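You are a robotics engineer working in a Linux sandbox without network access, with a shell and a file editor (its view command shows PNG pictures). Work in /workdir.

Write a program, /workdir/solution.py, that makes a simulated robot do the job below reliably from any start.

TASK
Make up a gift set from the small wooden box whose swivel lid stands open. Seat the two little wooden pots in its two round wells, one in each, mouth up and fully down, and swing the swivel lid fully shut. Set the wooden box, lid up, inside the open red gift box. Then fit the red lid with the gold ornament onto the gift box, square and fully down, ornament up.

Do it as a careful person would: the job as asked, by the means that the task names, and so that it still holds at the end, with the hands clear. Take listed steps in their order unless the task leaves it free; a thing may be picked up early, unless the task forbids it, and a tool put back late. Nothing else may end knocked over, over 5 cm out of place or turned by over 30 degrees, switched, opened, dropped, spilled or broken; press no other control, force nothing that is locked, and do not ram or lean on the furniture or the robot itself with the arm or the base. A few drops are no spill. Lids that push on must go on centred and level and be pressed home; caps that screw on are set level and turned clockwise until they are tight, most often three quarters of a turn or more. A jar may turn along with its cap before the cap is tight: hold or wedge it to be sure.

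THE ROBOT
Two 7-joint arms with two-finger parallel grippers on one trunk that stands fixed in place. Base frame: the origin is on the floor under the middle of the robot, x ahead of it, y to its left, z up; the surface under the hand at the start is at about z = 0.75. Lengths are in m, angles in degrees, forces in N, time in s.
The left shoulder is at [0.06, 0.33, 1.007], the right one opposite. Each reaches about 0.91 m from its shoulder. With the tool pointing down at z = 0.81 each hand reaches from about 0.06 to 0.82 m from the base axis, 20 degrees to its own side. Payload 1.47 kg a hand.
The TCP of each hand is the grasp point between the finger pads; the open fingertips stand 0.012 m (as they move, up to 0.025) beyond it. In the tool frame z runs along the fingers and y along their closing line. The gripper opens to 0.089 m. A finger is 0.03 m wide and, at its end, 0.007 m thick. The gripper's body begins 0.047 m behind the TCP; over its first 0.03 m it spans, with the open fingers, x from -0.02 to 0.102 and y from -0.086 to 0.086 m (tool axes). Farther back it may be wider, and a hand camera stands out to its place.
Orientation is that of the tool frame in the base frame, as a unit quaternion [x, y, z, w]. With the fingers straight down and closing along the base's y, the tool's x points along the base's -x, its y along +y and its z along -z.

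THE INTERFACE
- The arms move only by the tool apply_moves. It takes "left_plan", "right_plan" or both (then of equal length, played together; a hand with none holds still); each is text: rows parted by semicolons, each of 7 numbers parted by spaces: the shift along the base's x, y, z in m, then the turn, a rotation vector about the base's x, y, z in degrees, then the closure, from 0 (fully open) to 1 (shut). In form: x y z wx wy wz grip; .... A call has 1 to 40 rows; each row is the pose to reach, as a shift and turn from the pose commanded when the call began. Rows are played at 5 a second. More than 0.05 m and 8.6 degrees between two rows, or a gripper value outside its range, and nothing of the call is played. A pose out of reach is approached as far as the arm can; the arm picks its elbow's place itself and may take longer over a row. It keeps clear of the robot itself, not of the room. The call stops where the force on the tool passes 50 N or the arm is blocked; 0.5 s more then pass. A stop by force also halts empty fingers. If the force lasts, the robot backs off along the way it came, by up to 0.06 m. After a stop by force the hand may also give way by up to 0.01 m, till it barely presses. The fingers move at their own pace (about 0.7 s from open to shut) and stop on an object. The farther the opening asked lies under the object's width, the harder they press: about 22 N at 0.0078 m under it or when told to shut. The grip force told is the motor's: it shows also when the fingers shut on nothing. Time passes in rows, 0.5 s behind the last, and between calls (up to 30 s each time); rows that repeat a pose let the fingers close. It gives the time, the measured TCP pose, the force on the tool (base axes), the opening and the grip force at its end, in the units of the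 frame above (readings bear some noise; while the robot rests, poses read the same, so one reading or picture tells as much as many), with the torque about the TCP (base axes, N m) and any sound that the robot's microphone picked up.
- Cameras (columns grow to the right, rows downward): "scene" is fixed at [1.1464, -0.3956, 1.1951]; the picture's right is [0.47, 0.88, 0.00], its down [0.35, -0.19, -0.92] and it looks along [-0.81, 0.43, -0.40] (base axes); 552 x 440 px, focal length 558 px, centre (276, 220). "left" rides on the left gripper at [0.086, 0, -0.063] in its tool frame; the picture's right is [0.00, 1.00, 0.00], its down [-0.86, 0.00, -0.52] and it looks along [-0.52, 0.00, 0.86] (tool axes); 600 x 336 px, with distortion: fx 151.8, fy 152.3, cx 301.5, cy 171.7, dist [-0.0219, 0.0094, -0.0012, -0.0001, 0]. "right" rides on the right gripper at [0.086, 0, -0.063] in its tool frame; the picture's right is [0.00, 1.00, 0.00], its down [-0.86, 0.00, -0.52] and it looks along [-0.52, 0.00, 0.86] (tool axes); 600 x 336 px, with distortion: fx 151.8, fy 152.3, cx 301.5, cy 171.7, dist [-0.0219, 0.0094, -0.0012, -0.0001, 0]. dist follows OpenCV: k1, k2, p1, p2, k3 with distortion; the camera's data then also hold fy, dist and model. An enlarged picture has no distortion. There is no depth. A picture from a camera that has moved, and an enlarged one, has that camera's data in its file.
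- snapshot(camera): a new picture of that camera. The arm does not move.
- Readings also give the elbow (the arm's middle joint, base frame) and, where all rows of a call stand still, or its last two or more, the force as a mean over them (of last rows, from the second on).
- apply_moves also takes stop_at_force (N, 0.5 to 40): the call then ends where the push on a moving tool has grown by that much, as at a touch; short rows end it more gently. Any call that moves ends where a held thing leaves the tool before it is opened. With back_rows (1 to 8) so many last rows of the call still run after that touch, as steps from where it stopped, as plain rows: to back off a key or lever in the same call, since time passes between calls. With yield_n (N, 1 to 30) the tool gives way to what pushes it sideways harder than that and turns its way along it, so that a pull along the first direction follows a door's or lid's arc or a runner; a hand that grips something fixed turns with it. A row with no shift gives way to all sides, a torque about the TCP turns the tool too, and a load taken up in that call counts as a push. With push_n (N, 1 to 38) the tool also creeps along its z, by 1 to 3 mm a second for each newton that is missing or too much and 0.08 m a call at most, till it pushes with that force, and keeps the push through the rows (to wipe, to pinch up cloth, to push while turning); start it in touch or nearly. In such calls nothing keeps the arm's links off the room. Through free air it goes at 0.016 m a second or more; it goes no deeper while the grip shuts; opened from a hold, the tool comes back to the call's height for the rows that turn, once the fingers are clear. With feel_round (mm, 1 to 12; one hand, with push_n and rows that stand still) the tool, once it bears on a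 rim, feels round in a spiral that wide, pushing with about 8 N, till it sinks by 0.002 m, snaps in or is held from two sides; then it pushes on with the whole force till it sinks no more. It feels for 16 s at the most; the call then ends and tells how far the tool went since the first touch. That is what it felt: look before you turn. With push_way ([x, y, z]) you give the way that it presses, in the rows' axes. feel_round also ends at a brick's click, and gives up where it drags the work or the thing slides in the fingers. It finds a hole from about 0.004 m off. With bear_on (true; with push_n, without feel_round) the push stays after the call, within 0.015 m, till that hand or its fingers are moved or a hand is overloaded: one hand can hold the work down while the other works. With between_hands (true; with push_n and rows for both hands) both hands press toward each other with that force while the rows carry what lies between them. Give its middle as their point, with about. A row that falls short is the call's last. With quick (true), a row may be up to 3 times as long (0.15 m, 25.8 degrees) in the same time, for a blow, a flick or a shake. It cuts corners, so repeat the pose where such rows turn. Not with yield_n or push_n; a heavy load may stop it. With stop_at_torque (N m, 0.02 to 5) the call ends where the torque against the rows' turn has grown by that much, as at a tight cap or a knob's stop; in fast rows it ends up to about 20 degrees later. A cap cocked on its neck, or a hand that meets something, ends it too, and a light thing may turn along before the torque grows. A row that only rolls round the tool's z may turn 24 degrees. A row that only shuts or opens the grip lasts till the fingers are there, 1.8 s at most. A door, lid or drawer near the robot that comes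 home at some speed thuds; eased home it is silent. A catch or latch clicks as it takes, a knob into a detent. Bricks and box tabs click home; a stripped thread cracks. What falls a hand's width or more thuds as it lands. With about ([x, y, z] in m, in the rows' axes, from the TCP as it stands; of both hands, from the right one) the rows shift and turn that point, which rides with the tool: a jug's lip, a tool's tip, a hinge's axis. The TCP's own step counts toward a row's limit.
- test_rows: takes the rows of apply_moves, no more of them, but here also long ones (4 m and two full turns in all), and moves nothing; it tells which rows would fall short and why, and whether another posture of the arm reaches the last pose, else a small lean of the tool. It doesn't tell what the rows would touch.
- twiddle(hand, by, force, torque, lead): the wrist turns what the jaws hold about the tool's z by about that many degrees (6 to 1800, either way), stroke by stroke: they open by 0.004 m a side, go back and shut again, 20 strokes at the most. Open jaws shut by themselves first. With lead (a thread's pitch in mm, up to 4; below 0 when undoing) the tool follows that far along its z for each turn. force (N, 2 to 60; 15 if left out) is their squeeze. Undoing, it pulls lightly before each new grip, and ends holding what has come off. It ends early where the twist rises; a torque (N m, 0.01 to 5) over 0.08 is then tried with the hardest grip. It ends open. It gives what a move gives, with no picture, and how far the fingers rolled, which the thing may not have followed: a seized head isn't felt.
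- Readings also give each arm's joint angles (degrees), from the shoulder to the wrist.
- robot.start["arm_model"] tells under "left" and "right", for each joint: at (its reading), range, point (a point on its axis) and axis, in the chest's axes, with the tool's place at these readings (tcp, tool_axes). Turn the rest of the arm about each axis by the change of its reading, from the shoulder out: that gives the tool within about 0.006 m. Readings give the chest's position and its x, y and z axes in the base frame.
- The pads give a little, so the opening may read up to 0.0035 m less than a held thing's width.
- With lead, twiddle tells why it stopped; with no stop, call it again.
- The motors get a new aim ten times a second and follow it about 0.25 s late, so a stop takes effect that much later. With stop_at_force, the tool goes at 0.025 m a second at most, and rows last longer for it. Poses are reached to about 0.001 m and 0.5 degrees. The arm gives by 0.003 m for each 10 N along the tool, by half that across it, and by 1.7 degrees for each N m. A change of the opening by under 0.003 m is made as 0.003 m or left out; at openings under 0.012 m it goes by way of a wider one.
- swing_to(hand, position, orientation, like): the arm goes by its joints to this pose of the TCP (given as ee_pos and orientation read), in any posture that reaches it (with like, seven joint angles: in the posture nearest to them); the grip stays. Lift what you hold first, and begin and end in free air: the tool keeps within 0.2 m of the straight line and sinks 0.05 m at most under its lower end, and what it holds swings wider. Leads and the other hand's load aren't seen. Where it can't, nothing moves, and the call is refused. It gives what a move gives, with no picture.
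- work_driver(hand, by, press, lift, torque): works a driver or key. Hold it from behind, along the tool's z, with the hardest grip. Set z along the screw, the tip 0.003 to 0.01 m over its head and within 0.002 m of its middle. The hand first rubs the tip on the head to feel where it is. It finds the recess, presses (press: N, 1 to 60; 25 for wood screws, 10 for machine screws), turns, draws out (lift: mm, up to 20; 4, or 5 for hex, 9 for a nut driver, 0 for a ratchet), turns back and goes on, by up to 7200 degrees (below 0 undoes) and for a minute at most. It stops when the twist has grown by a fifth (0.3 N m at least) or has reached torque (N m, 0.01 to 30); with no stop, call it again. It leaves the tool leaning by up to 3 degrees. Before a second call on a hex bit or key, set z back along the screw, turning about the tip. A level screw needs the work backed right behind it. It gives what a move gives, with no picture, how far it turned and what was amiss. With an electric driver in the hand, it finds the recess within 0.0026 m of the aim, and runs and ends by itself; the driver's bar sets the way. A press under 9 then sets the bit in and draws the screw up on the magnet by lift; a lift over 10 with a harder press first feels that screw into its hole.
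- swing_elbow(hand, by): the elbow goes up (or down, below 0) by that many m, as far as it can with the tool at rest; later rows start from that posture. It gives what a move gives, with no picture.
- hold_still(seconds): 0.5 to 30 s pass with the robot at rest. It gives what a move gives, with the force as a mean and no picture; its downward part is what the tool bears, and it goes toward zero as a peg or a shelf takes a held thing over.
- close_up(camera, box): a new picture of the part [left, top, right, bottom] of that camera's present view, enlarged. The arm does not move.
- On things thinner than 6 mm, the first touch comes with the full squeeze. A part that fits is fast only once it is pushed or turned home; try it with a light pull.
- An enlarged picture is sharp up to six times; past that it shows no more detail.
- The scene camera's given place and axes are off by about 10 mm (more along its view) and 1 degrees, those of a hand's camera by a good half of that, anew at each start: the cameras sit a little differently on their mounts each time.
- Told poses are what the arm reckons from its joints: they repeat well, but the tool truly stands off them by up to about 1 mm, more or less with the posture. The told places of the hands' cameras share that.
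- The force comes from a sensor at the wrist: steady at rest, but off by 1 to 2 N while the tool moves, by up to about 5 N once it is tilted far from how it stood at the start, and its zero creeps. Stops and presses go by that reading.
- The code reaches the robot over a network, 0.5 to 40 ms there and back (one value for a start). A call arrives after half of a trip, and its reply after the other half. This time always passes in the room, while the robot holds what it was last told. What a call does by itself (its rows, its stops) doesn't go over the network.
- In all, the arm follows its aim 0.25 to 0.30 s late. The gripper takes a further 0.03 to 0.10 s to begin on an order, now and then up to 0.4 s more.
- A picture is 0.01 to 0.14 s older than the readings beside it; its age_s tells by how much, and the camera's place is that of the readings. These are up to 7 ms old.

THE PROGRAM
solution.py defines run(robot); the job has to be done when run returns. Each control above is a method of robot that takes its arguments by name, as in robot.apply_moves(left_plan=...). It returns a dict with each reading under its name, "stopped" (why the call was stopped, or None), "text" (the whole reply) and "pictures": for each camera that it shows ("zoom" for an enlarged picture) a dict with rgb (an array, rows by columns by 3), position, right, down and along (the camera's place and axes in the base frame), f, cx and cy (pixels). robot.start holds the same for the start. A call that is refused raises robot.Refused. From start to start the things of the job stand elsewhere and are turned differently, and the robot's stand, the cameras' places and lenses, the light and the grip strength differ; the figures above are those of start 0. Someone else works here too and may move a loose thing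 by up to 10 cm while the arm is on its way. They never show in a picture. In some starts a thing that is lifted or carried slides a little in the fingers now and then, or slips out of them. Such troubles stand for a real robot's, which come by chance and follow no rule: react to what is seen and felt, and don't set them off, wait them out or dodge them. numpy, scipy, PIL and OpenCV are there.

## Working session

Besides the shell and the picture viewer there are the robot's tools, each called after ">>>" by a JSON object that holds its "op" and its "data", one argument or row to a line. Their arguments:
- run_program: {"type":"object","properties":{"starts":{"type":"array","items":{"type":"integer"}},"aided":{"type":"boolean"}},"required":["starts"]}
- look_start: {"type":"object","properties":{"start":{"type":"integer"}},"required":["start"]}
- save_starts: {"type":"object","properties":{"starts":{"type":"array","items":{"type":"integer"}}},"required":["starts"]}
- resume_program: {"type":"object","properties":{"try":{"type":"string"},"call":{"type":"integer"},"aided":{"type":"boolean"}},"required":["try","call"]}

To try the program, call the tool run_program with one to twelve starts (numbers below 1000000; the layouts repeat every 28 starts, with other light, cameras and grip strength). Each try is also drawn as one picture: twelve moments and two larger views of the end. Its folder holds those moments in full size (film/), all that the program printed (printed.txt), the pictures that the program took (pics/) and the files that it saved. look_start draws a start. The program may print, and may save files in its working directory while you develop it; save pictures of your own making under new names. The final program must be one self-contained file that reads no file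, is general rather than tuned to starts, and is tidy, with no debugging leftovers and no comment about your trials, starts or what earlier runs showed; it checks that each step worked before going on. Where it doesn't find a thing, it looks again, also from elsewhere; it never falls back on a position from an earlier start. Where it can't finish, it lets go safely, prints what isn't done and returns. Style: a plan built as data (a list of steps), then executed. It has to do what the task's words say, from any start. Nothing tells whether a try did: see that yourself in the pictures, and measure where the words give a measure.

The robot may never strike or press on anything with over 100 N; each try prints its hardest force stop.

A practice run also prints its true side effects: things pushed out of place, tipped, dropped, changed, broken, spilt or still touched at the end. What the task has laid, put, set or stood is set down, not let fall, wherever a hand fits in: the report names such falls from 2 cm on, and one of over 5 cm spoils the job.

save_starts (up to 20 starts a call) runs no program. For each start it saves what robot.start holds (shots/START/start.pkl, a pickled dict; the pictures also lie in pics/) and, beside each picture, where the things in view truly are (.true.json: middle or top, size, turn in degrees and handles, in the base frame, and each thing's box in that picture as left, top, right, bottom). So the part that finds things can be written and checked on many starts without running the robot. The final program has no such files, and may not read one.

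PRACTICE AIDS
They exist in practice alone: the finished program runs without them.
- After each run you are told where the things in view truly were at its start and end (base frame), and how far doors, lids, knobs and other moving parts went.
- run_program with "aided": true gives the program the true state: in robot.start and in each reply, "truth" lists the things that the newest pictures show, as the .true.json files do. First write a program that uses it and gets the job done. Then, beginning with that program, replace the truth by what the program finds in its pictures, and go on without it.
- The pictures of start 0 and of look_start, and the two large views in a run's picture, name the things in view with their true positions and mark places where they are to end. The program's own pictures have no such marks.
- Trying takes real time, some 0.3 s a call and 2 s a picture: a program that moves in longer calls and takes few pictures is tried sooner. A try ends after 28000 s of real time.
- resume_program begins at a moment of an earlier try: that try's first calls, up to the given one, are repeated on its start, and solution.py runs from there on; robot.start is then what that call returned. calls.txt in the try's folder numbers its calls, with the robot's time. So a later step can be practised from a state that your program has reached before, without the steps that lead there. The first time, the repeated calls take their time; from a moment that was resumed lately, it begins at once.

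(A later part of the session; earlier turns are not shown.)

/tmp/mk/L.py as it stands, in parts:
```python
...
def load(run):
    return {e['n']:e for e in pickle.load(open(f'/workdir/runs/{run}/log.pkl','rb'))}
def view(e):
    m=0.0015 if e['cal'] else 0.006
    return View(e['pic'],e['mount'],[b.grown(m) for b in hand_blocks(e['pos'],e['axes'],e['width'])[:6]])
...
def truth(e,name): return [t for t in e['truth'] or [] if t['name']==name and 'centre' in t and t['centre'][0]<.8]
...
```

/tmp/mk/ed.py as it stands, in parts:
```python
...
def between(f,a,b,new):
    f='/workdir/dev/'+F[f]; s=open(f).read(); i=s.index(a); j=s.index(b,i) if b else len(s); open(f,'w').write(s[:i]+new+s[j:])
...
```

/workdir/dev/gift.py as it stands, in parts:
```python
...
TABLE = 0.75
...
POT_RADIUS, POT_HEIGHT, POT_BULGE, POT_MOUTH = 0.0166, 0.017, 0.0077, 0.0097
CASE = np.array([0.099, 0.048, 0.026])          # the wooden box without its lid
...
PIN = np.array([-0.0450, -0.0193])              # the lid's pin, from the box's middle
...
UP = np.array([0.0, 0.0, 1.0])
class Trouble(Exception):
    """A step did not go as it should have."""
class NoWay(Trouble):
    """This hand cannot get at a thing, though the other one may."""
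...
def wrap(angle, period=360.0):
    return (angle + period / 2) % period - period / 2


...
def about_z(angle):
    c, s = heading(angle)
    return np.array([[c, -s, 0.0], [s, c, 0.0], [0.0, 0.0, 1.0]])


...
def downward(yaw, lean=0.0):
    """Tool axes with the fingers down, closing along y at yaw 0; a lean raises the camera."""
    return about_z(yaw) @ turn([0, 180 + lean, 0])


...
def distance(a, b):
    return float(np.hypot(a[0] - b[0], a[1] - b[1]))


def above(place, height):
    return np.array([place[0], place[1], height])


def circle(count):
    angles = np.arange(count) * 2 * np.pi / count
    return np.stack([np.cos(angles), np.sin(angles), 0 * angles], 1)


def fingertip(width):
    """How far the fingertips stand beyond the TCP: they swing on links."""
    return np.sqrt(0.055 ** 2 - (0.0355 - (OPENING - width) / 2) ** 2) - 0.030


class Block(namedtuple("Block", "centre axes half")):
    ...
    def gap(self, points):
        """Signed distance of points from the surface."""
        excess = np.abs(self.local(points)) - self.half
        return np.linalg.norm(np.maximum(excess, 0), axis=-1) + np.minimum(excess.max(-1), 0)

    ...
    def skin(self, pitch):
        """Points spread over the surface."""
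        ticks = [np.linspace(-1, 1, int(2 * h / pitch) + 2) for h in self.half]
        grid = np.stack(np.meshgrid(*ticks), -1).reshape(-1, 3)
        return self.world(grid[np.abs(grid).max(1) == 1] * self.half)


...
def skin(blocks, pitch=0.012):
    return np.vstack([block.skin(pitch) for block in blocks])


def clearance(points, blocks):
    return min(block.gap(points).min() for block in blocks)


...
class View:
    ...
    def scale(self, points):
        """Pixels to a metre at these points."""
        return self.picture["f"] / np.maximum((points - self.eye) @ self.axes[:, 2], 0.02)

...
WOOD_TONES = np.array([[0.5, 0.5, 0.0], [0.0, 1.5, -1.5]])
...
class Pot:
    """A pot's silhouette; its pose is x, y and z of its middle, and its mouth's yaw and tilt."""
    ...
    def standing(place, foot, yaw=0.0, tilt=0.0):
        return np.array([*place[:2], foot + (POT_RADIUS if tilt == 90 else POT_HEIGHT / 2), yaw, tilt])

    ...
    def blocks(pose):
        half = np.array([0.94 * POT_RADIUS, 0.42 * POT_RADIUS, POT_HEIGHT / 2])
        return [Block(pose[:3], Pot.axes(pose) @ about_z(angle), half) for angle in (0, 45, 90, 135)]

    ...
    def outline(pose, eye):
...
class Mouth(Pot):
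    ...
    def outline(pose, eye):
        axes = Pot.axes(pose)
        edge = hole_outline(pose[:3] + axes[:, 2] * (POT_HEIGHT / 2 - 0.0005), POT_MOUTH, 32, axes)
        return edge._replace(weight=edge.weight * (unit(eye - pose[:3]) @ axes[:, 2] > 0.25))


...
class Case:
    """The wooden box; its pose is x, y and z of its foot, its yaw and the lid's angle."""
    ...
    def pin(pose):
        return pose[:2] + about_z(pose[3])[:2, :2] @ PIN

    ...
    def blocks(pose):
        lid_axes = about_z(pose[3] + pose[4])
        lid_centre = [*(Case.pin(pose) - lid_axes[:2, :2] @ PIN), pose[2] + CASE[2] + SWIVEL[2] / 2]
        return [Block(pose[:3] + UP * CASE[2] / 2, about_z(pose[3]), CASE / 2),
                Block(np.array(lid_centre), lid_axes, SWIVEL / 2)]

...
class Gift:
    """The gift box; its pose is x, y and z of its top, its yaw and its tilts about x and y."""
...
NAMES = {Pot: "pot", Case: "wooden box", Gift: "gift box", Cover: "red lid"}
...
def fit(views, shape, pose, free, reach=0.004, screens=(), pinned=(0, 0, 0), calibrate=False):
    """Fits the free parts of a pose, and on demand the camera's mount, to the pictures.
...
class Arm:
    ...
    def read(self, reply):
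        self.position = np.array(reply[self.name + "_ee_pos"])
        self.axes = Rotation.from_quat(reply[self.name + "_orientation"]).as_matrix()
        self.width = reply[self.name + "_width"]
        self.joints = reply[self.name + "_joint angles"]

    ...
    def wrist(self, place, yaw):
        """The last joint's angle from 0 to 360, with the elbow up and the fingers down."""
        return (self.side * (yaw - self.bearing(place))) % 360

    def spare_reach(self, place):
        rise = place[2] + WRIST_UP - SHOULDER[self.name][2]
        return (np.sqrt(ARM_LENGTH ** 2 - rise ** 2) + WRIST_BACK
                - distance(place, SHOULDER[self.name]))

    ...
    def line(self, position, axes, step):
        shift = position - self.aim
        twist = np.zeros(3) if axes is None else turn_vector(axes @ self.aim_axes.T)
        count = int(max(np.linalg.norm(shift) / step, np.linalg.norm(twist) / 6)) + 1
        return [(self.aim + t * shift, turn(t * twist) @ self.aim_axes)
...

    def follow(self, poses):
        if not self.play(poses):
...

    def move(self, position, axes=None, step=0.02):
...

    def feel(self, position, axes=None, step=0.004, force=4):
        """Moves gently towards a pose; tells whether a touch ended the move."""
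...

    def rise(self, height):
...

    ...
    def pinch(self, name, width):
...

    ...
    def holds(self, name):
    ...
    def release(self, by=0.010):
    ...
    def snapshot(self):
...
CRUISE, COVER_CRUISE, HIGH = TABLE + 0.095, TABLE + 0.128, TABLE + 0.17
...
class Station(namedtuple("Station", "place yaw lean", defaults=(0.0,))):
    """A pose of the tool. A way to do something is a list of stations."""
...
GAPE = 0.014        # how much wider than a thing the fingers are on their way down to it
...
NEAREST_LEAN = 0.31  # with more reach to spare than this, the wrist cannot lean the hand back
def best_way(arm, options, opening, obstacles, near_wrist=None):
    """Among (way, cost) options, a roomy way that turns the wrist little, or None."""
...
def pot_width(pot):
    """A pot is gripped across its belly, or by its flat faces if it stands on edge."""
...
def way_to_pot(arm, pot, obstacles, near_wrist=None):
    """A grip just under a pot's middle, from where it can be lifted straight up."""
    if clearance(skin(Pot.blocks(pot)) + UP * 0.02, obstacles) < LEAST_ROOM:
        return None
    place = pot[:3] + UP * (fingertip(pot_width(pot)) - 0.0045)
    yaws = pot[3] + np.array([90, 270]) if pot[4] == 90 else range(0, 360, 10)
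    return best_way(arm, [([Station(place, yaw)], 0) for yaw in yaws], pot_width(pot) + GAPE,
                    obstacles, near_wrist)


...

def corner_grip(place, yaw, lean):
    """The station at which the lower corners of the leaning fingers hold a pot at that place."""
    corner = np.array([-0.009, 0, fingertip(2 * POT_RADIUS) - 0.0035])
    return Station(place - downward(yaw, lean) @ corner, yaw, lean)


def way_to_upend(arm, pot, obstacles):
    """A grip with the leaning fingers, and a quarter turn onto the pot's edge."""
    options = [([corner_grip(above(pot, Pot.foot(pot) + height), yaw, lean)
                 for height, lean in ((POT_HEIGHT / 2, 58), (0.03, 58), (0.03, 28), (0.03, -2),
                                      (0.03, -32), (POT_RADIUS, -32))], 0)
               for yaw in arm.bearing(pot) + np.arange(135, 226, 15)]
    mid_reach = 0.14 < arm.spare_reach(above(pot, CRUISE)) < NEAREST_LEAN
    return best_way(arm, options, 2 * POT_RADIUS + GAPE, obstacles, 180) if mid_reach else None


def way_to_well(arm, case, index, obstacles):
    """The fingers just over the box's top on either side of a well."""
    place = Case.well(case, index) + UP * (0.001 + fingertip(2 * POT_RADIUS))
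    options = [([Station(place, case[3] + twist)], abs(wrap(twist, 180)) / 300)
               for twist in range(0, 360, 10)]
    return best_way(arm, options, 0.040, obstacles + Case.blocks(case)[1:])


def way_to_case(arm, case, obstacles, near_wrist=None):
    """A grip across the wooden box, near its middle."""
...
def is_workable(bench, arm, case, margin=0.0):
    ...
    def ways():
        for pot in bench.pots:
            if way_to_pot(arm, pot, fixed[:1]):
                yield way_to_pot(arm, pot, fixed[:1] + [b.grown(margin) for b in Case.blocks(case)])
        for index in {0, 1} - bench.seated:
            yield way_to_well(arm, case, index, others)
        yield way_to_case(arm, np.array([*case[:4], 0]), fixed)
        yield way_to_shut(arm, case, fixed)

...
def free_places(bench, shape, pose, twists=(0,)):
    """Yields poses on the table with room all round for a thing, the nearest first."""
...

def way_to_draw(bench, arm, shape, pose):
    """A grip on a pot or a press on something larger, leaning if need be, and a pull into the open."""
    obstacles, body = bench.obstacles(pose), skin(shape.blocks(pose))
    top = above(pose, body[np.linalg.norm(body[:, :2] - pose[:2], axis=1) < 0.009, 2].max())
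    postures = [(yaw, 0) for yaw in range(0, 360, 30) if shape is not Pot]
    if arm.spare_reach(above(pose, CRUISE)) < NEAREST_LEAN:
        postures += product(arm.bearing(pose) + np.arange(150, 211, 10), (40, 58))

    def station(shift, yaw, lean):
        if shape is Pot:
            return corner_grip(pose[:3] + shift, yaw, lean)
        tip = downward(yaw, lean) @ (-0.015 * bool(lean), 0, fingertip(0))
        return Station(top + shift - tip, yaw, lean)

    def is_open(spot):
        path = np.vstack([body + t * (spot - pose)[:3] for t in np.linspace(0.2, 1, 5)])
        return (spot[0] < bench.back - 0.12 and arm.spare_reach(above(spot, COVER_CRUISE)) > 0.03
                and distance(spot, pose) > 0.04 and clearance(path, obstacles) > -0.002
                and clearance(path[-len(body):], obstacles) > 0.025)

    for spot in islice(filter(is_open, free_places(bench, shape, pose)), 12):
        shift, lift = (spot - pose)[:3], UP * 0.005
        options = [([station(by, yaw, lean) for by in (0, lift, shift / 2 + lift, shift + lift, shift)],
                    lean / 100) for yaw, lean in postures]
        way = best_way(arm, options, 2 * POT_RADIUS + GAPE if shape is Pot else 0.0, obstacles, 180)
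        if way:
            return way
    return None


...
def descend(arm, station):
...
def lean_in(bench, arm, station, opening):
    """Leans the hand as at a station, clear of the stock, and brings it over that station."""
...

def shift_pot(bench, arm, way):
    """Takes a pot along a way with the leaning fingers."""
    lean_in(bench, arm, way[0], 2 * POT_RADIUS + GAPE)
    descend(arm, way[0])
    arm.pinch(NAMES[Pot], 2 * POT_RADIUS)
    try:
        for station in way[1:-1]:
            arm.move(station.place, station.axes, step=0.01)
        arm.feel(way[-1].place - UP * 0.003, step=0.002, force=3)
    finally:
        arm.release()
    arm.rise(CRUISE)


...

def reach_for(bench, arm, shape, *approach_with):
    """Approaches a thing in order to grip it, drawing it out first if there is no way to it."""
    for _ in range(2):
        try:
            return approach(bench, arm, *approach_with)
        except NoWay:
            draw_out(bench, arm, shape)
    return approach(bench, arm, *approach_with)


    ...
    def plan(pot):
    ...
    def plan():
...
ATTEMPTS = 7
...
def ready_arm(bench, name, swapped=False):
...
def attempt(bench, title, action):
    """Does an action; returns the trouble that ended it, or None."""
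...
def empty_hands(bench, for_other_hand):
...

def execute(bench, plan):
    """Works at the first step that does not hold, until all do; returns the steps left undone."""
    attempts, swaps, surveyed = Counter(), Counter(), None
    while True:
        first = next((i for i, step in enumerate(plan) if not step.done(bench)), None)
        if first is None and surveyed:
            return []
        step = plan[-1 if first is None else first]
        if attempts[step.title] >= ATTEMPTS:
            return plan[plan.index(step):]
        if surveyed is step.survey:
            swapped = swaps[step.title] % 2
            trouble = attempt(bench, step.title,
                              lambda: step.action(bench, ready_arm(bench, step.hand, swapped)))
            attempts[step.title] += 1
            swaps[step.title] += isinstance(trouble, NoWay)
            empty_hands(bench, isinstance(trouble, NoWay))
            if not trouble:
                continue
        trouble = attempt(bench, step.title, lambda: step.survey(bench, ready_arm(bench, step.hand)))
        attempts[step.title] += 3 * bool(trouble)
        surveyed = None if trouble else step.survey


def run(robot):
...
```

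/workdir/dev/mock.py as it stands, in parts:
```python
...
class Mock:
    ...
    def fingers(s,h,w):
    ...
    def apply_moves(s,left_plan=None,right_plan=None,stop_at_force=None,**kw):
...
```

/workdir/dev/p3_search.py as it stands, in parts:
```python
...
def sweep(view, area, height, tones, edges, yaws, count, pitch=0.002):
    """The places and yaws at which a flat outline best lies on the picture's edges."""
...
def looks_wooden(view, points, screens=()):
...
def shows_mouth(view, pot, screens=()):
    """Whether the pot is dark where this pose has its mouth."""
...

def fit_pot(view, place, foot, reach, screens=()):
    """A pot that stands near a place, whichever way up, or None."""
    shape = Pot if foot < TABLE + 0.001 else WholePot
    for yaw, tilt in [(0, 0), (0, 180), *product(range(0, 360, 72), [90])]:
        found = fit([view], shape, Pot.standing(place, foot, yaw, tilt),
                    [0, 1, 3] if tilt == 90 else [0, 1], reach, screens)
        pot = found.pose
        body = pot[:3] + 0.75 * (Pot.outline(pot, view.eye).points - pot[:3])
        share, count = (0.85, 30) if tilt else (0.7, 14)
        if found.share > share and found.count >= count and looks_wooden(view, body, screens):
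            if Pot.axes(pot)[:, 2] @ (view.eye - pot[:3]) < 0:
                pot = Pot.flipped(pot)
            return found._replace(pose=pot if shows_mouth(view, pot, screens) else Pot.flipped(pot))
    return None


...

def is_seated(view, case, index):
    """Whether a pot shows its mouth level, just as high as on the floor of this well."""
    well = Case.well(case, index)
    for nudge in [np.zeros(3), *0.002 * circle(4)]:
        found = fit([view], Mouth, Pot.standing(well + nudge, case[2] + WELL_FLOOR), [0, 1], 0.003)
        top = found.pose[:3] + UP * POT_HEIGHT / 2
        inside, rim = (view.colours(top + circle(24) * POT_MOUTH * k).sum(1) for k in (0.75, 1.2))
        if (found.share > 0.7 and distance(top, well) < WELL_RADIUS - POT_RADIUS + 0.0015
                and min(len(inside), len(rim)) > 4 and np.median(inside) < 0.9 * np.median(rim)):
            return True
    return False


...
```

View /workdir/dev/m.png

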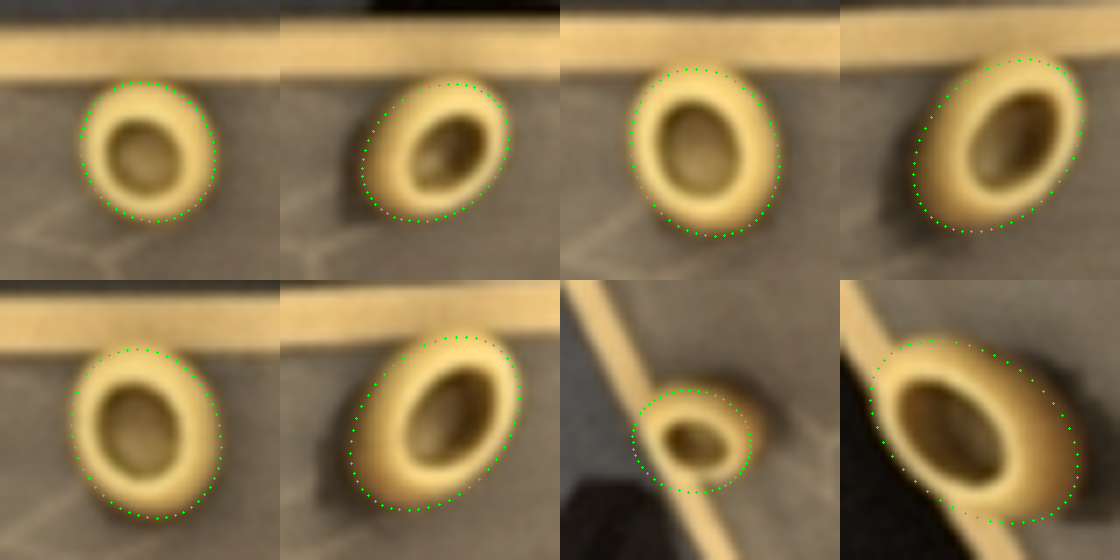

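```bash
cd /workdir/dev; ls -d ../runs/0[23]*/log.pkl | cut -d/ -f3 | cut -d_ -f1 | uniq -c | tr '\n' ' '; cat > t15.py <<'E'
import os; os.environ['OMP_NUM_THREADS']=os.environ['OPENBLAS_NUM_THREADS']='1'
from L import *
import glob
from multiprocessing import Pool
cv2.setNumThreads(1)
class Open(WholePot): tones=WOOD_TONES
def one(r):
  r=r.split('/')[3]; E=load(r); out=[]
  for n,e in E.items():
    if e['st'][-2:]!=['overviews','snapshot'] or 'survey_wooden_things' not in e['st'] or not e['cal'] or not e['truth']: continue
    v=view(e); nx=[x for k,x in E.items() if k>n and 'overviews' not in x['st']]
    if not nx: continue
    nx=nx[0]; area=np.array([[nx['front'] - 0.09, -0.70], [nx['back'] + 0.03, 0.35]]); ring=circle(48)[:,:2]; foot=TABLE
    peaks = (sweep(v, area, foot + POT_HEIGHT / 2, WOOD_TONES, (ring * POT_RADIUS, ring), [0], 10)
             + sweep(v, area, foot + POT_RADIUS, WOOD_TONES, (ring * (0.010, POT_RADIUS), ring), range(0, 180, 45), 4)
             + sweep(v, area, foot + POT_HEIGHT, WOOD_TONES, (ring * POT_MOUTH, -ring), [0], 6))
    T=[t for t in truth(e,'wooden pot') if t['centre'][2]<.7635]
    for p,_ in peaks:
      if not nx['front']<p[0]<nx['back'] or nx['case'] is None or Case.blocks(nx['case'])[0].gap(p)<0.012 or Gift.blocks(nx['gift'])[0].gap(p)<0: continue
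      t=[t for t in T if distance(t['centre'],p)<.03]; row=[]
      for sh in (Pot,Open,WholePot):
        f=fit([v],sh,Pot.standing(p,foot),[0,1],.005); pot=f.pose; body = pot[:3] + 0.75 * (Pot.outline(pot, v.eye).points - pot[:3])
        row.append((f.share,f.count,looks_wooden(v,body),shows_mouth(v,pot),distance(t[0]['centre'],pot) if t else 9,v.scale(pot[:3])))
      out.append((r,n,tuple(t[0]['centre']) if t else None,row))
  return out
if __name__=='__main__':
  R=sum(Pool().map(one,sorted(glob.glob('/workdir/runs/02[58]*/log.pkl')+glob.glob('/workdir/runs/03[01]*/log.pkl')),1),[]); pickle.dump(R,open('/tmp/t15.pkl','wb')); print(len(R))
E
time python3 t15.py; cat > /tmp/b.py <<'E'
import pickle,numpy as np
R=pickle.load(open('/tmp/t15.pkl','rb'))
print('true sightings',len({r[:3] for r in R if r[2] and r[3][0][5]>450}),'views',len({r[:2] for r in R}))
for i,nm in enumerate(('Pot','Open','Whole')):
  for th in (.55,.6,.65,.7,.75,.8,.85):
    ok=[r for r in R if r[3][i][0]>th and r[3][i][1]>=14 and r[3][i][2]]
    print(nm,th,'true',len({r[:3] for r in ok if r[3][i][4]<.01 and r[3][0][5]>450}),'false mouth',len({r[:2] for r in ok if not r[2] and r[3][i][3]}),'false nomouth',len({r[:2] for r in ok if not r[2] and not r[3][i][3]}),'false near',len({r[:2] for r in ok if not r[2] and r[3][i][5]>450}))
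E
python3 /tmp/b.py
```

```text
      1 021       4 022       6 023      12 024      12 025       1 026      12 028       8 029      12 030       3 031       4 036      12 037 2381
true sightings 265 views 213
Pot 0.55 true 227 false mouth 14 false nomouth 31 false near 7
Pot 0.6 true 220 false mouth 9 false nomouth 14 false near 1
Pot 0.65 true 200 false mouth 6 false nomouth 9 false near 1
Pot 0.7 true 187 false mouth 5 false nomouth 4 false near 1
Pot 0.75 true 157 false mouth 2 false nomouth 2 false near 0
Pot 0.8 true 135 false mouth 1 false nomouth 0 false near 0
Pot 0.85 true 121 false mouth 0 false nomouth 0 false near 0
Open 0.55 true 223 false mouth 5 false nomouth 0 false near 2
Open 0.6 true 201 false mouth 1 false nomouth 0 false near 0
Open 0.65 true 168 false mouth 0 false nomouth 0 false near 0
Open 0.7 true 135 false mouth 0 false nomouth 0 false near 0
Open 0.75 true 108 false mouth 0 false nomouth 0 false near 0
Open 0.8 true 70 false mouth 0 false nomouth 0 false near 0
Open 0.85 true 29 false mouth 0 false nomouth 0 false near 0
Whole 0.55 true 224 false mouth 16 false nomouth 39 false near 16
Whole 0.6 true 213 false mouth 9 false nomouth 21 false near 11
Whole 0.65 true 192 false mouth 5 false nomouth 10 false near 8
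Whole 0.7 true 157 false mouth 2 false nomouth 3 false near 0
Whole 0.75 true 129 false mouth 0 false nomouth 0 false near 0
Whole 0.8 true 84 false mouth 0 false nomouth 0 false near 0
Whole 0.85 true 34 false mouth 0 false nomouth 0 false near 0
real	1m36.682s
user	2m51.800s
sys	0m14.456s
```

```bash
cd /workdir/dev; python3 - <<'E'
s=open('t15.py').read()
s=s.replace("class Open(WholePot): tones=WOOD_TONES","SH=[type('a',(b,),dict(tones=WOOD_TONES,slack=k)) for b in (Pot,WholePot) for k in (.0018,.0024,.003)]").replace("for sh in (Pot,Open,WholePot)","for sh in SH")
open('t15.py','w').write(s)
s=open('/tmp/b.py').read().replace("('Pot','Open','Whole')","('P18','P24','P30','O18','O24','O30')").replace("(.55,.6,.65,.7,.75,.8,.85)","(.6,.65,.7,.8,.85)")
open('/tmp/b.py','w').write(s)
E
python3 t15.py; python3 /tmp/b.py
```

```text
2381
true sightings 265 views 213
P18 0.6 true 226 false mouth 9 false nomouth 15 false near 2
P18 0.65 true 209 false mouth 6 false nomouth 9 false near 1
P18 0.7 true 192 false mouth 5 false nomouth 4 false near 1
P18 0.8 true 152 false mouth 1 false nomouth 0 false near 0
P18 0.85 true 135 false mouth 0 false nomouth 0 false near 0
P24 0.6 true 229 false mouth 15 false nomouth 26 false near 16
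P24 0.65 true 224 false mouth 9 false nomouth 11 false near 5
P24 0.7 true 215 false mouth 7 false nomouth 4 false near 3
P24 0.8 true 176 false mouth 1 false nomouth 1 false near 0
P24 0.85 true 162 false mouth 0 false nomouth 0 false near 0
P30 0.6 true 231 false mouth 23 false nomouth 52 false near 37
P30 0.65 true 228 false mouth 16 false nomouth 24 false near 15
P30 0.7 true 221 false mouth 10 false nomouth 13 false near 7
P30 0.8 true 198 false mouth 3 false nomouth 1 false near 2
P30 0.85 true 178 false mouth 2 false nomouth 0 false near 1
O18 0.6 true 210 false mouth 3 false nomouth 0 false near 2
O18 0.65 true 186 false mouth 0 false nomouth 0 false near 0
O18 0.7 true 160 false mouth 0 false nomouth 0 false near 0
O18 0.8 true 92 false mouth 0 false nomouth 0 false near 0
O18 0.85 true 50 false mouth 0 false nomouth 0 false near 0
O24 0.6 true 231 false mouth 7 false nomouth 0 false near 5
O24 0.65 true 222 false mouth 5 false nomouth 0 false near 5
O24 0.7 true 201 false mouth 1 false nomouth 0 false near 1
O24 0.8 true 156 false mouth 0 false nomouth 0 false near 0
O24 0.85 true 110 false mouth 0 false nomouth 0 false near 0
O30 0.6 true 237 false mouth 9 false nomouth 1 false near 7
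O30 0.65 true 233 false mouth 6 false nomouth 0 false near 5
O30 0.7 true 227 false mouth 6 false nomouth 0 false near 5
O30 0.8 true 188 false mouth 0 false nomouth 0 false near 0
O30 0.85 true 157 false mouth 0 false nomouth 0 false near 0
```

```bash
cd /workdir/dev; pgrep -af mock; cat mv.py; cat ed.py; (HARD=1 python3 mv.py move:case 28 > /tmp/m28.txt 2>&1 &) ; HARD=1 timeout 400 python3 mv.py move:0 41 > /tmp/m41.txt 2>&1; head -30 /tmp/m28.txt | cut -c1-220; tail -3 /tmp/m28.txt; head -30 /tmp/m41.txt | cut -c1-220; tail -3 /tmp/m41.txt
```

```text
import sys,traceback; import mock; from mock import *
np.set_printoptions(suppress=True,linewidth=200,precision=3)
M=[]; i0=Mock.__init__
def i1(s,*a): i0(s,*a); M.append(s)
Mock.__init__=i1
def wrapf(n):
    f=getattr(G,n)
    def g(b,a,*x,**k):
        m=M[0]; print(m.n,n,a.name[0],'B',b.case if b.case is None else b.case[[0,1,3,4]],[p[[0,1,4]] for p in b.pots],b.seated,'| T',m.case[[0,1,3,4]],[p[:2] for p in m.pots]); return f(b,a,*x,**k)
    setattr(G,n,g)
for n in('draw_out','pick_case','pick_pot','put_aside','inspect_case'): wrapf(n)
print(one((int(sys.argv[2]),sys.argv[1]),True)); import shutil; shutil.copy('m.png',f'm{sys.argv[2]}.png')
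def sub(f,a,b,n=1):
    f='/workdir/dev/'+F[f]; s=open(f).read(); assert a in s,(f,a); open(f,'w').write(s.replace(a,b) if n==0 else s.replace(a,b,n))
def between(f,a,b,new):
    f='/workdir/dev/'+F[f]; s=open(f).read(); i=s.index(a); j=s.index(b,i) if b else len(s); open(f,'w').write(s[:i]+new+s[j:])
F={1:'p1_head.py',2:'p2_vision.py',3:'p3_search.py',4:'p4_arm.py',5:'p5_bench.py',6:'p6_task.py',7:'p7_plan.py',9:'p9_debug.py'}
24 pick_case r B [  0.606  -0.333   2.088 119.905] [array([ 0.553, -0.395,  0.   ]), array([ 0.486, -0.332,  0.   ])] set() | T [  0.606  -0.333   2.    120.   ] [array([ 0.552, -0.395]), array([ 0.486, -0.332])]
  # 25 moved 0 run>execute>attempt><lambda>>seat_pot>make_room>pick_case>reach_for>approach>hover>travel>follow>play
29 put_aside r B [  0.606  -0.333   2.012 119.9  ] [array([ 0.553, -0.395,  0.   ]), array([ 0.486, -0.332,  0.   ])] set() | T [  0.606  -0.333   2.    120.   ] [array([ 0.629, -0.385]), array([ 0.486, -0.332])]
38 pick_pot r B [  0.606  -0.333 -27.968 119.798] [array([ 0.553, -0.395,  0.   ]), array([ 0.486, -0.332,  0.   ])] set() | T [  0.606  -0.333 -28.    120.   ] [array([ 0.629, -0.385]), array([ 0.486, -0.332])]
41 draw_out r B [  0.606  -0.333 -27.968 119.798] [array([ 0.629, -0.385,  0.   ]), array([ 0.486, -0.332,  0.   ])] set() | T [  0.606  -0.333 -28.    120.   ] [array([ 0.629, -0.385]), array([ 0.486, -0.332])]
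seat a pot in the well by the pin: the right hand cannot get at the pot
51 inspect_case r B [  0.606  -0.333 332.287 119.735] [] set() | T [  0.606  -0.333 -28.    120.   ] [array([ 0.629, -0.385]), array([ 0.486, -0.332])]
83 draw_out l B [  0.606  -0.333 332.005 119.865] [array([ 0.486, -0.332,  0.   ]), array([ 0.629, -0.385,  0.   ])] set() | T [  0.606  -0.333 -28.    120.   ] [array([ 0.629, -0.385]), array([ 0.486, -0.332])]
  # 88 out of reach run>execute>attempt><lambda>>seat_pot>make_room>draw_out>drag>lean_in>move>follow>play
seat a pot in the well by the pin: the left hand fell short of its aim
99 inspect_case r B [  0.606  -0.333 332.287 119.735] [] set() | T [  0.606  -0.333 -28.    120.   ] [array([ 0.629, -0.385]), array([ 0.486, -0.332])]
117 draw_out l B [  0.606  -0.333 332.005 119.865] [array([ 0.486, -0.332,  0.   ]), array([ 0.629, -0.385,  0.   ])] set() | T [  0.606  -0.333 -28.    120.   ] [array([ 0.629, -0.385]), array([ 0.486, -0.332])]
seat a pot in the well by the pin: the left hand fell short of its aim
132 inspect_case r B [  0.606  -0.333 332.287 119.735] [] set() | T [  0.606  -0.333 -28.    120.   ] [array([ 0.629, -0.385]), array([ 0.486, -0.332])]
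150 draw_out l B [  0.606  -0.333 332.005 119.865] [array([ 0.486, -0.332,  0.   ]), array([ 0.629, -0.385,  0.   ])] set() | T [  0.606  -0.333 -28.    120.   ] [array([ 0.629, -0.385]), array([ 0.486, -0.332])]
seat a pot in the well by the pin: the left hand fell short of its aim
165 inspect_case r B [  0.606  -0.333 332.287 119.735] [] set() | T [  0.606  -0.333 -28.    120.   ] [array([ 0.629, -0.385]), array([ 0.486, -0.332])]
183 draw_out l B [  0.606  -0.333 332.005 119.865] [array([ 0.486, -0.332,  0.   ]), array([ 0.629, -0.385,  0.   ])] set() | T [  0.606  -0.333 -28.    120.   ] [array([ 0.629, -0.385]), array([ 0.486, -0.332])]
seat a pot in the well by the pin: the left hand fell short of its aim
198 inspect_case r B [  0.606  -0.333 332.287 119.735] [] set() | T [  0.606  -0.333 -28.    120.   ] [array([ 0.629, -0.385]), array([ 0.486, -0.332])]
216 draw_out l B [  0.606  -0.333 332.005 119.865] [array([ 0.486, -0.332,  0.   ]), array([ 0.629, -0.385,  0.   ])] set() | T [  0.606  -0.333 -28.    120.   ] [array([ 0.629, -0.385]), array([ 0.486, -0.332])]
seat a pot in the well by the pin: the left hand fell short of its aim
231 inspect_case r B [  0.606  -0.333 332.287 119.735] [] set() | T [  0.606  -0.333 -28.    120.   ] [array([ 0.629, -0.385]), array([ 0.486, -0.332])]
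249 draw_out l B [  0.606  -0.333 332.005 119.865] [array([ 0.486, -0.332,  0.   ]), array([ 0.629, -0.385,  0.   ])] set() | T [  0.606  -0.333 -28.    120.   ] [array([ 0.629, -0.385]), array([ 0.486, -0.332])]
seat a pot in the well by the pin: the left hand fell short of its aim
264 inspect_case r B [  0.606  -0.333 332.287 119.735] [] set() | T [  0.606  -0.333 -28.    120.   ] [array([ 0.629, -0.385]), array([ 0.486, -0.332])]
Not done: seat a pot in the well by the pin; seat a pot in the other well; swing the swivel lid shut; set the wooden box in the gift box; fit the red lid on the gift box
[  0.606  -0.333   0.75  -28.    120.   ] [ 0.57 -0.02  0.79 90.    0.    0.  ] [  0.541   0.245   0.788 127.      0.      0.   ] [[ 0.629 -0.385  0.758  7.535  0.   ]
 [ 0.486 -0.332  0.758  0.     0.   ]] 0.36999999999999994


41 FAIL ['25 moved 0', '88 out of reach'] []
```

```bash
cd /workdir; cat /tmp/m28.txt | cut -c1-200 | head -12; cp solution.py /tmp/solution_debug.py; cat > solution.py <<'E'
import numpy as np
def run(robot):
    def go(rows,**k):
        r=robot.apply_moves(right_plan='; '.join('%.5f %.5f %.5f 0 0 0 1'%tuple(x) for x in rows),**k)
        print(r['right_ee_pos'],r['right_force'],r['stopped']); return r
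    def tr(): print([(t['name'],t['centre'],t.get('yaw'),t.get('now')) for t in robot.snapshot(camera='right')['truth'] if t['name'] in('filled wooden box','swivel lid') and t['centre'][0]<.8])
    tr()
    go([(0,0,-.003*i) for i in range(1,18)],stop_at_force=3)
    go([(0,0,0)]*3)
    for i in range(4): go([(0,0,-.001)]*4)
    go([(0,0,0)]*10)
    for i in range(3): go([(-.004*j,-.001*j,0) for j in (1,2,3,4,4,4)]); tr()
    go([(0,0,.02),(0,0,.04)]); tr()
E
```

```text
(no output)
```

>>> {"op": "resume_program", "data": {
  "try": "037_start66",
  "call": 76,
  "aided": true
}}

```text
start 66: the program ran to its end; ended at 138 s after 16 calls; force stops 0; side effects: none; picture: runs/038_start66/film.png
truly, at the start (base frame, m): wooden pot middle [0.539, -0.359, 0.758], turned 81.0 degrees; pin end well top [0.651, -0.219, 0.752], turned 35.0 degrees; wooden pot middle [0.514, -0.101, 0.758], turned 150.0 degrees; free end well top [0.689, -0.193, 0.752], turned 35.0 degrees; swivel lid middle [0.596, -0.246, 0.78], turned to 120.0 degrees (shut 0.0, open 135.0); filled wooden box middle [0.67, -0.206, 0.763], turned 35.0 degrees; red gift box top [0.62, 0.03, 0.753], turned 90.0 degrees; red gift box lid middle [0.509, 0.329, 0.777], turned 159.0 degrees; red gift box middle [0.62, 0.03, 0.77], turned 90.0 degrees; wrapped parcel middle [0.816, -0.287, 0.868], turned 93.0 degrees; wrapped parcel middle [0.813, 0.142, 0.801], turned 89.0 degrees; wrapped parcel middle [0.81, 0.035, 0.801], turned 91.0 degrees; wrapped parcel middle [0.815, -0.288, 0.834], turned 93.0 degrees; wrapped parcel middle [0.806, -0.081, 0.834], turned 92.0 degrees; wrapped parcel middle [0.811, 0.14, 0.767], turned 89.0 degrees; wrapped parcel middle [0.81, 0.033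, 0.767], turned 90.0 degrees
truly, at the end (base frame, m): wooden pot middle [0.646, -0.228, 0.761], turned 110.0 degrees; pin end well top [0.648, -0.229, 0.752], turned 20.0 degrees; wooden pot middle [0.691, -0.213, 0.761], turned 80.0 degrees; free end well top [0.691, -0.213, 0.752], turned 20.0 degrees; swivel lid middle [0.616, -0.209, 0.78], turned to 69.1 degrees (shut 0.0, open 135.0); filled wooden box middle [0.67, -0.221, 0.763], turned 20.0 degrees; red gift box top [0.62, 0.03, 0.753], turned 90.0 degrees; red gift box lid middle [0.509, 0.329, 0.777], turned 159.0 degrees; wrapped parcel middle [0.81, -0.184, 0.834], turned 92.0 degrees; wrapped parcel middle [0.809, -0.183, 0.801], turned 91.0 degrees; wrapped parcel middle [0.815, -0.288, 0.834], turned 93.0 degrees; wrapped parcel middle [0.807, -0.183, 0.767], turned 92.0 degrees; wrapped parcel middle [0.813, -0.288, 0.801], turned 92.0 degrees; wrapped parcel middle [0.816, -0.287, 0.868], turned 93.0 degrees; wrapped parcel middle [0.811, -0.288, 0.767], turned 93.0 degrees; wrapped parcel middle [0.806, -0.081, 0.834], turned 92.0 degrees
truly, parts that move: swivel lid turns from 0 (shut) to 135 (open) degrees: 120 at the start, 2.1 to 120 on the way, 69.1 at the end; swivel lid turns from 0 (shut) to 135 (open) degrees: 120 at the start, 120 to 120 on the way, 120 at the end; swivel lid turns from 0 (shut) to 135 (open) degrees: 0 at the start, 0 to 0 on the way, 0 at the end
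[('swivel lid', [0.676, -0.209, 0.78], None, 3.4), ('filled wooden box', [0.678, -0.211, 0.763], 25.0, None)]
[0.6781, -0.211, 0.8072] [0.5, -0.3, 0.8] stopped in row 15 (right hand): the force on the tool changed by as much as was asked; the commanded pose now lies on the row's line, as far along as the tool got
[0.6781, -0.2109, 0.8072] [0.3, -0.3, 0.4] None
[0.6781, -0.2109, 0.8071] [0.0, -0.2, 2.4] None
[0.6782, -0.2109, 0.8071] [-1.0, -0.6, 4.2] None
[0.6784, -0.2111, 0.807] [-1.5, -0.8, 5.6] None
[0.6787, -0.2111, 0.807] [-0.1, -1.2, 6.2] None
[0.6787, -0.211, 0.807] [-0.1, -0.9, 6.1] None
[0.6634, -0.213, 0.807] [1.8, 1.8, 5.5] None
[('swivel lid', [0.664, -0.209, 0.78], None, 12.2), ('filled wooden box', [0.673, -0.215, 0.763], 23.0, None)]
[0.6474, -0.2161, 0.8073] [0.9, 2.2, 5.3] None
[('swivel lid', [0.645, -0.206, 0.78], None, 34.3), ('filled wooden box', [0.67, -0.219, 0.763], 22.0, None)]
[0.6317, -0.2215, 0.8068] [1.3, 1.1, 6.0] None
[('swivel lid', [0.617, -0.209, 0.78], None, 68.0), ('filled wooden box', [0.67, -0.22, 0.763], 21.0, None)]
[0.6296, -0.223, 0.8424] [-0.1, -0.2, -0.2] None
[('swivel lid', [0.616, -0.209, 0.78], None, 69.1), ('filled wooden box', [0.67, -0.221, 0.763], 20.0, None)]
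```

```bash
cd /workdir; cp -r dev /tmp/dev_before_038; cat /tmp/m28.txt | cut -c1-200 | head -8; python3 - <<'E'
import sys; sys.path.insert(0,'dev'); from ed import *
# --- drag, leaning grip
between(6,'def shift_pot','def reach_for','''def shift(bench, arm, way, name, width):
    """Takes a thing along a way with the leaning fingers."""
    lean_in(bench, arm, way[0], width + GAPE)
    descend(arm, way[0])
    arm.pinch(name, width)
    try:
        for station in way[1:-1]:
            arm.move(station.place, station.axes, step=0.01)
        arm.feel(way[-1].place - UP * 0.003, step=0.002, force=3)
    finally:
        arm.release()
    arm.rise(CRUISE)


def drag(bench, arm, way):
    """Slides a thing along a way under the shut fingertips; the arm's give sets the pressure."""
    lean_in(bench, arm, way[0], 0.0)
    if not arm.feel(way[0].place - UP * 0.016, step=0.003, force=3):
        raise Trouble("there is nothing under the fingers")
    stroke = arm.line(arm.aim + way[-1].place - way[0].place, None, 0.0001)
    depths = [0.004, *[0.008] * 21, 0.004, 0]
    shares = np.clip(np.linspace(-0.1, 1.1, len(depths)), 0, 1)
    arm.follow([(arm.aim + share * (way[-1].place - way[0].place) - UP * depth, arm.aim_axes)
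                for share, depth in zip(shares, depths)])
    arm.rise(CRUISE)


def draw_out(bench, arm, shape):
    """Brings a thing that cannot be lifted where it stands into the open."""
    pose = bench.pots[0] if shape is Pot else bench.case if shape is Case else bench.cover
    for width in {Pot: [2 * POT_RADIUS], Case: [CASE[1], 0], Cover: [0]}[shape]:
        way = way_to_draw(bench, arm, shape, pose, width)
        if way:
            break
    else:
        raise NoWay(f"the {arm.name} hand cannot get at the {NAMES[shape]}")
    if width:
        shift(bench, arm, way, NAMES[shape], width)
    else:
        drag(bench, arm, way)
    pose[:2] += (way[-1].place - way[0].place)[:2]


'''.replace("    stroke = arm.line(arm.aim + way[-1].place - way[0].place, None, 0.0001)\n",""))
sub(6,'def shift(bench','def take_along(bench'); sub(6,'        shift(bench, arm, way, NAMES','        take_along(bench, arm, way, NAMES')
sub(6,'shift_pot(bench, arm, way)','take_along(bench, arm, way, NAMES[Pot], 2 * POT_RADIUS)')
between(5,'def corner_grip','def way_to_upend','''def corner_grip(place, yaw, lean, width=2 * POT_RADIUS):
    """The station at which the lower corners of the leaning fingers hold a thing at that place."""
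    corner = np.array([-0.009, 0, fingertip(width) - 0.0035])
    return Station(place - downward(yaw, lean) @ corner, yaw, lean)


''')
between(5,'def way_to_draw',None,'''def way_to_draw(bench, arm, shape, pose, width):
    """A leaning grip of that width, or with none a press from above, and a pull into the open."""
    obstacles, body = bench.obstacles(pose), skin(shape.blocks(pose))
    top = above(pose, body[np.linalg.norm(body[:, :2] - pose[:2], axis=1) < 0.009, 2].max())
    postures = [(yaw, 0) for yaw in range(0, 360, 30) if not width]
    if arm.spare_reach(above(pose, CRUISE)) < NEAREST_LEAN:
        yaws = pose[3] + np.array([0, 180]) if width == CASE[1] else range(0, 360, 10)
        postures += [(yaw, lean) for yaw, lean in product(yaws, (25, 40, 58))
                     if abs(arm.wrist(pose, yaw) - 180) < 33]

    def station(shift, yaw, lean):
        if width:
            return corner_grip(shape.blocks(pose)[0].centre + shift, yaw, lean, width)
        tip = downward(yaw, lean) @ (-0.015 * bool(lean), 0, fingertip(0))
        return Station(top + shift - tip, yaw, lean)

    def is_open(spot):
        path = np.vstack([body + t * (spot - pose)[:3] for t in np.linspace(0.2, 1, 5)])
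        return (spot[0] < bench.back - 0.125 and arm.spare_reach(above(spot, COVER_CRUISE)) > 0.03
                and distance(spot, pose) > 0.03 and clearance(path, obstacles) > -0.002
                and clearance(path[-len(body):], obstacles) > 0.025)

    for spot in islice(filter(is_open, free_places(bench, shape, pose)), 12):
        shift, lift = (spot - pose)[:3], UP * 0.005
        options = [([station(by, yaw, lean) for by in (0, lift, shift / 2 + lift, shift + lift, shift)],
                    lean / 100) for yaw, lean in postures]
        way = best_way(arm, options, width + GAPE if width else 0.0, obstacles, 180)
        if way:
            return way
    return None


''')
# --- off-centre pot grips
sub(5,'''    return best_way(arm, [([Station(place, yaw)], 0) for yaw in yaws], pot_width(pot) + GAPE,
                    obstacles, near_wrist)''','''    options = [([Station(place + about_z(yaw) @ (aside, 0, 0), yaw)], 400 * abs(aside))
               for yaw, aside in product(yaws, (0, -0.005, 0.005))]
    return best_way(arm, options, pot_width(pot) + GAPE, obstacles, near_wrist)''')
sub(5,'''    options = [([Station(place, case[3] + twist)], abs(wrap(twist, 180)) / 300)
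               for twist in range(0, 360, 10)]''','''    aside = arm.load.blocks[0].centre * (1, 0, 0) if arm.holds(NAMES[Pot]) else np.zeros(3)
    options = [([Station(place - downward(case[3] + twist) @ aside, case[3] + twist)],
                abs(wrap(twist, 180)) / 300) for twist in range(0, 360, 10)]''')
# --- box may turn along
sub(5,'''        yield way_to_case(arm, np.array([*case[:4], 0]), fixed)
''','''        # The box may turn along a little as its lid is swung shut.
        for twist in (0, -case[4] / 10):
            centre = Case.pin(case) - about_z(case[3] + twist)[:2, :2] @ PIN
            yield way_to_case(arm, np.array([*centre, case[2], case[3] + twist, 0]), fixed)
''')
# --- swap back
between(7,'def execute','def run','''def execute(bench, plan):
    """Works at the first step that does not hold, until all do; returns the steps left undone."""
    attempts, surveyed, swapped = Counter(), None, False
    while True:
        first = next((i for i, step in enumerate(plan) if not step.done(bench)), None)
        if first is None and surveyed:
            return []
        step = plan[-1 if first is None else first]
        if attempts[step.title] >= ATTEMPTS:
            return plan[plan.index(step):]
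        if surveyed is step.survey:
            trouble = attempt(bench, step.title,
                              lambda: step.action(bench, ready_arm(bench, step.hand, swapped)))
            attempts[step.title] += 1
            swapped = isinstance(trouble, NoWay) and not swapped
            empty_hands(bench, isinstance(trouble, NoWay))
            if not trouble:
                continue
        trouble = attempt(bench, step.title, lambda: step.survey(bench, ready_arm(bench, step.hand)))
        attempts[step.title] += 3 * bool(trouble)
        surveyed = None if trouble else step.survey


''')
# --- pot finder
between(3,'def fit_pot','def is_seated','''def pot_is_wooden(view, pot, screens):
    return looks_wooden(view, pot[:3] + 0.75 * (Pot.outline(pot, view.eye).points - pot[:3]), screens)


def pot_fits(view, place, foot, reach, screens):
    """Yields fits of a pot near a place: standing on a flat face, then on edge."""
    shape = Pot if foot < TABLE + 0.001 else WholePot
    for yaw, tilt in [(0, 0), *product(range(0, 360, 72), [90])]:
        found = fit([view], shape, Pot.standing(place, foot, yaw, tilt),
                    [0, 1, 3] if tilt else [0, 1], reach, screens)
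        if pot_is_wooden(view, found.pose, screens):
            yield found


XXX
''') if 0 else None
E
grep -n "search_pots\|fit_pot" dev/p[1-7]*.py
```

```text
24 pick_pot r B [  0.566  -0.233  65.84  120.099] [array([ 0.471, -0.08 ,  0.   ]), array([ 0.594, -0.143,  0.   ])] set() | T [  0.566  -0.233  66.    120.   ] [array([ 0.471, -0.08 ]), array([ 0.593
  # 30 moved case run>execute>attempt><lambda>>seat_pot>approach>hover>travel>follow>play
42 pick_pot r B [  0.566  -0.233  65.957 120.099] [array([ 0.594, -0.143,  0.   ])] {0} | T [  0.566  -0.233  66.    120.   ] [array([ 0.557, -0.254]), array([ 0.592, -0.216])]
seat a pot in the other well: the pot is not where it was
55 inspect_case r B [  0.566  -0.233  65.861 120.144] [] {0} | T [  0.566  -0.233  66.    120.   ] [array([ 0.557, -0.254]), array([ 0.592, -0.216])]
81 inspect_case r B [  0.566  -0.233  66.042 119.959] [] {0} | T [  0.566  -0.233  66.    120.   ] [array([ 0.557, -0.254]), array([ 0.592, -0.216])]
107 inspect_case r B [  0.566  -0.233  65.979 120.199] [] {0} | T [  0.566  -0.233  66.    120.   ] [array([ 0.557, -0.254]), array([ 0.592, -0.216])]
seat a pot in the other well: the pot is not where it was
dev/p3_search.py:152:def fit_pot(view, place, foot, reach, screens=()):
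dev/p3_search.py:168:def search_pots(view, area, screens=(), foot=TABLE):
dev/p3_search.py:174:    fits = [fit_pot(view, place, foot, 0.005, screens) for place, _ in peaks]
dev/p5_bench.py:134:        found = (fit_pot(arm.close_up(Pot.blocks(pot), 0.02), pot, foot, 0.007, screens)
dev/p5_bench.py:135:                 or next(iter(search_pots(arm.snapshot(), around(pot, 0.14), screens, foot)), None))
dev/p6_task.py:204:             for view in views for found in search_pots(view, area, bench.screens(arm), foot)]
```

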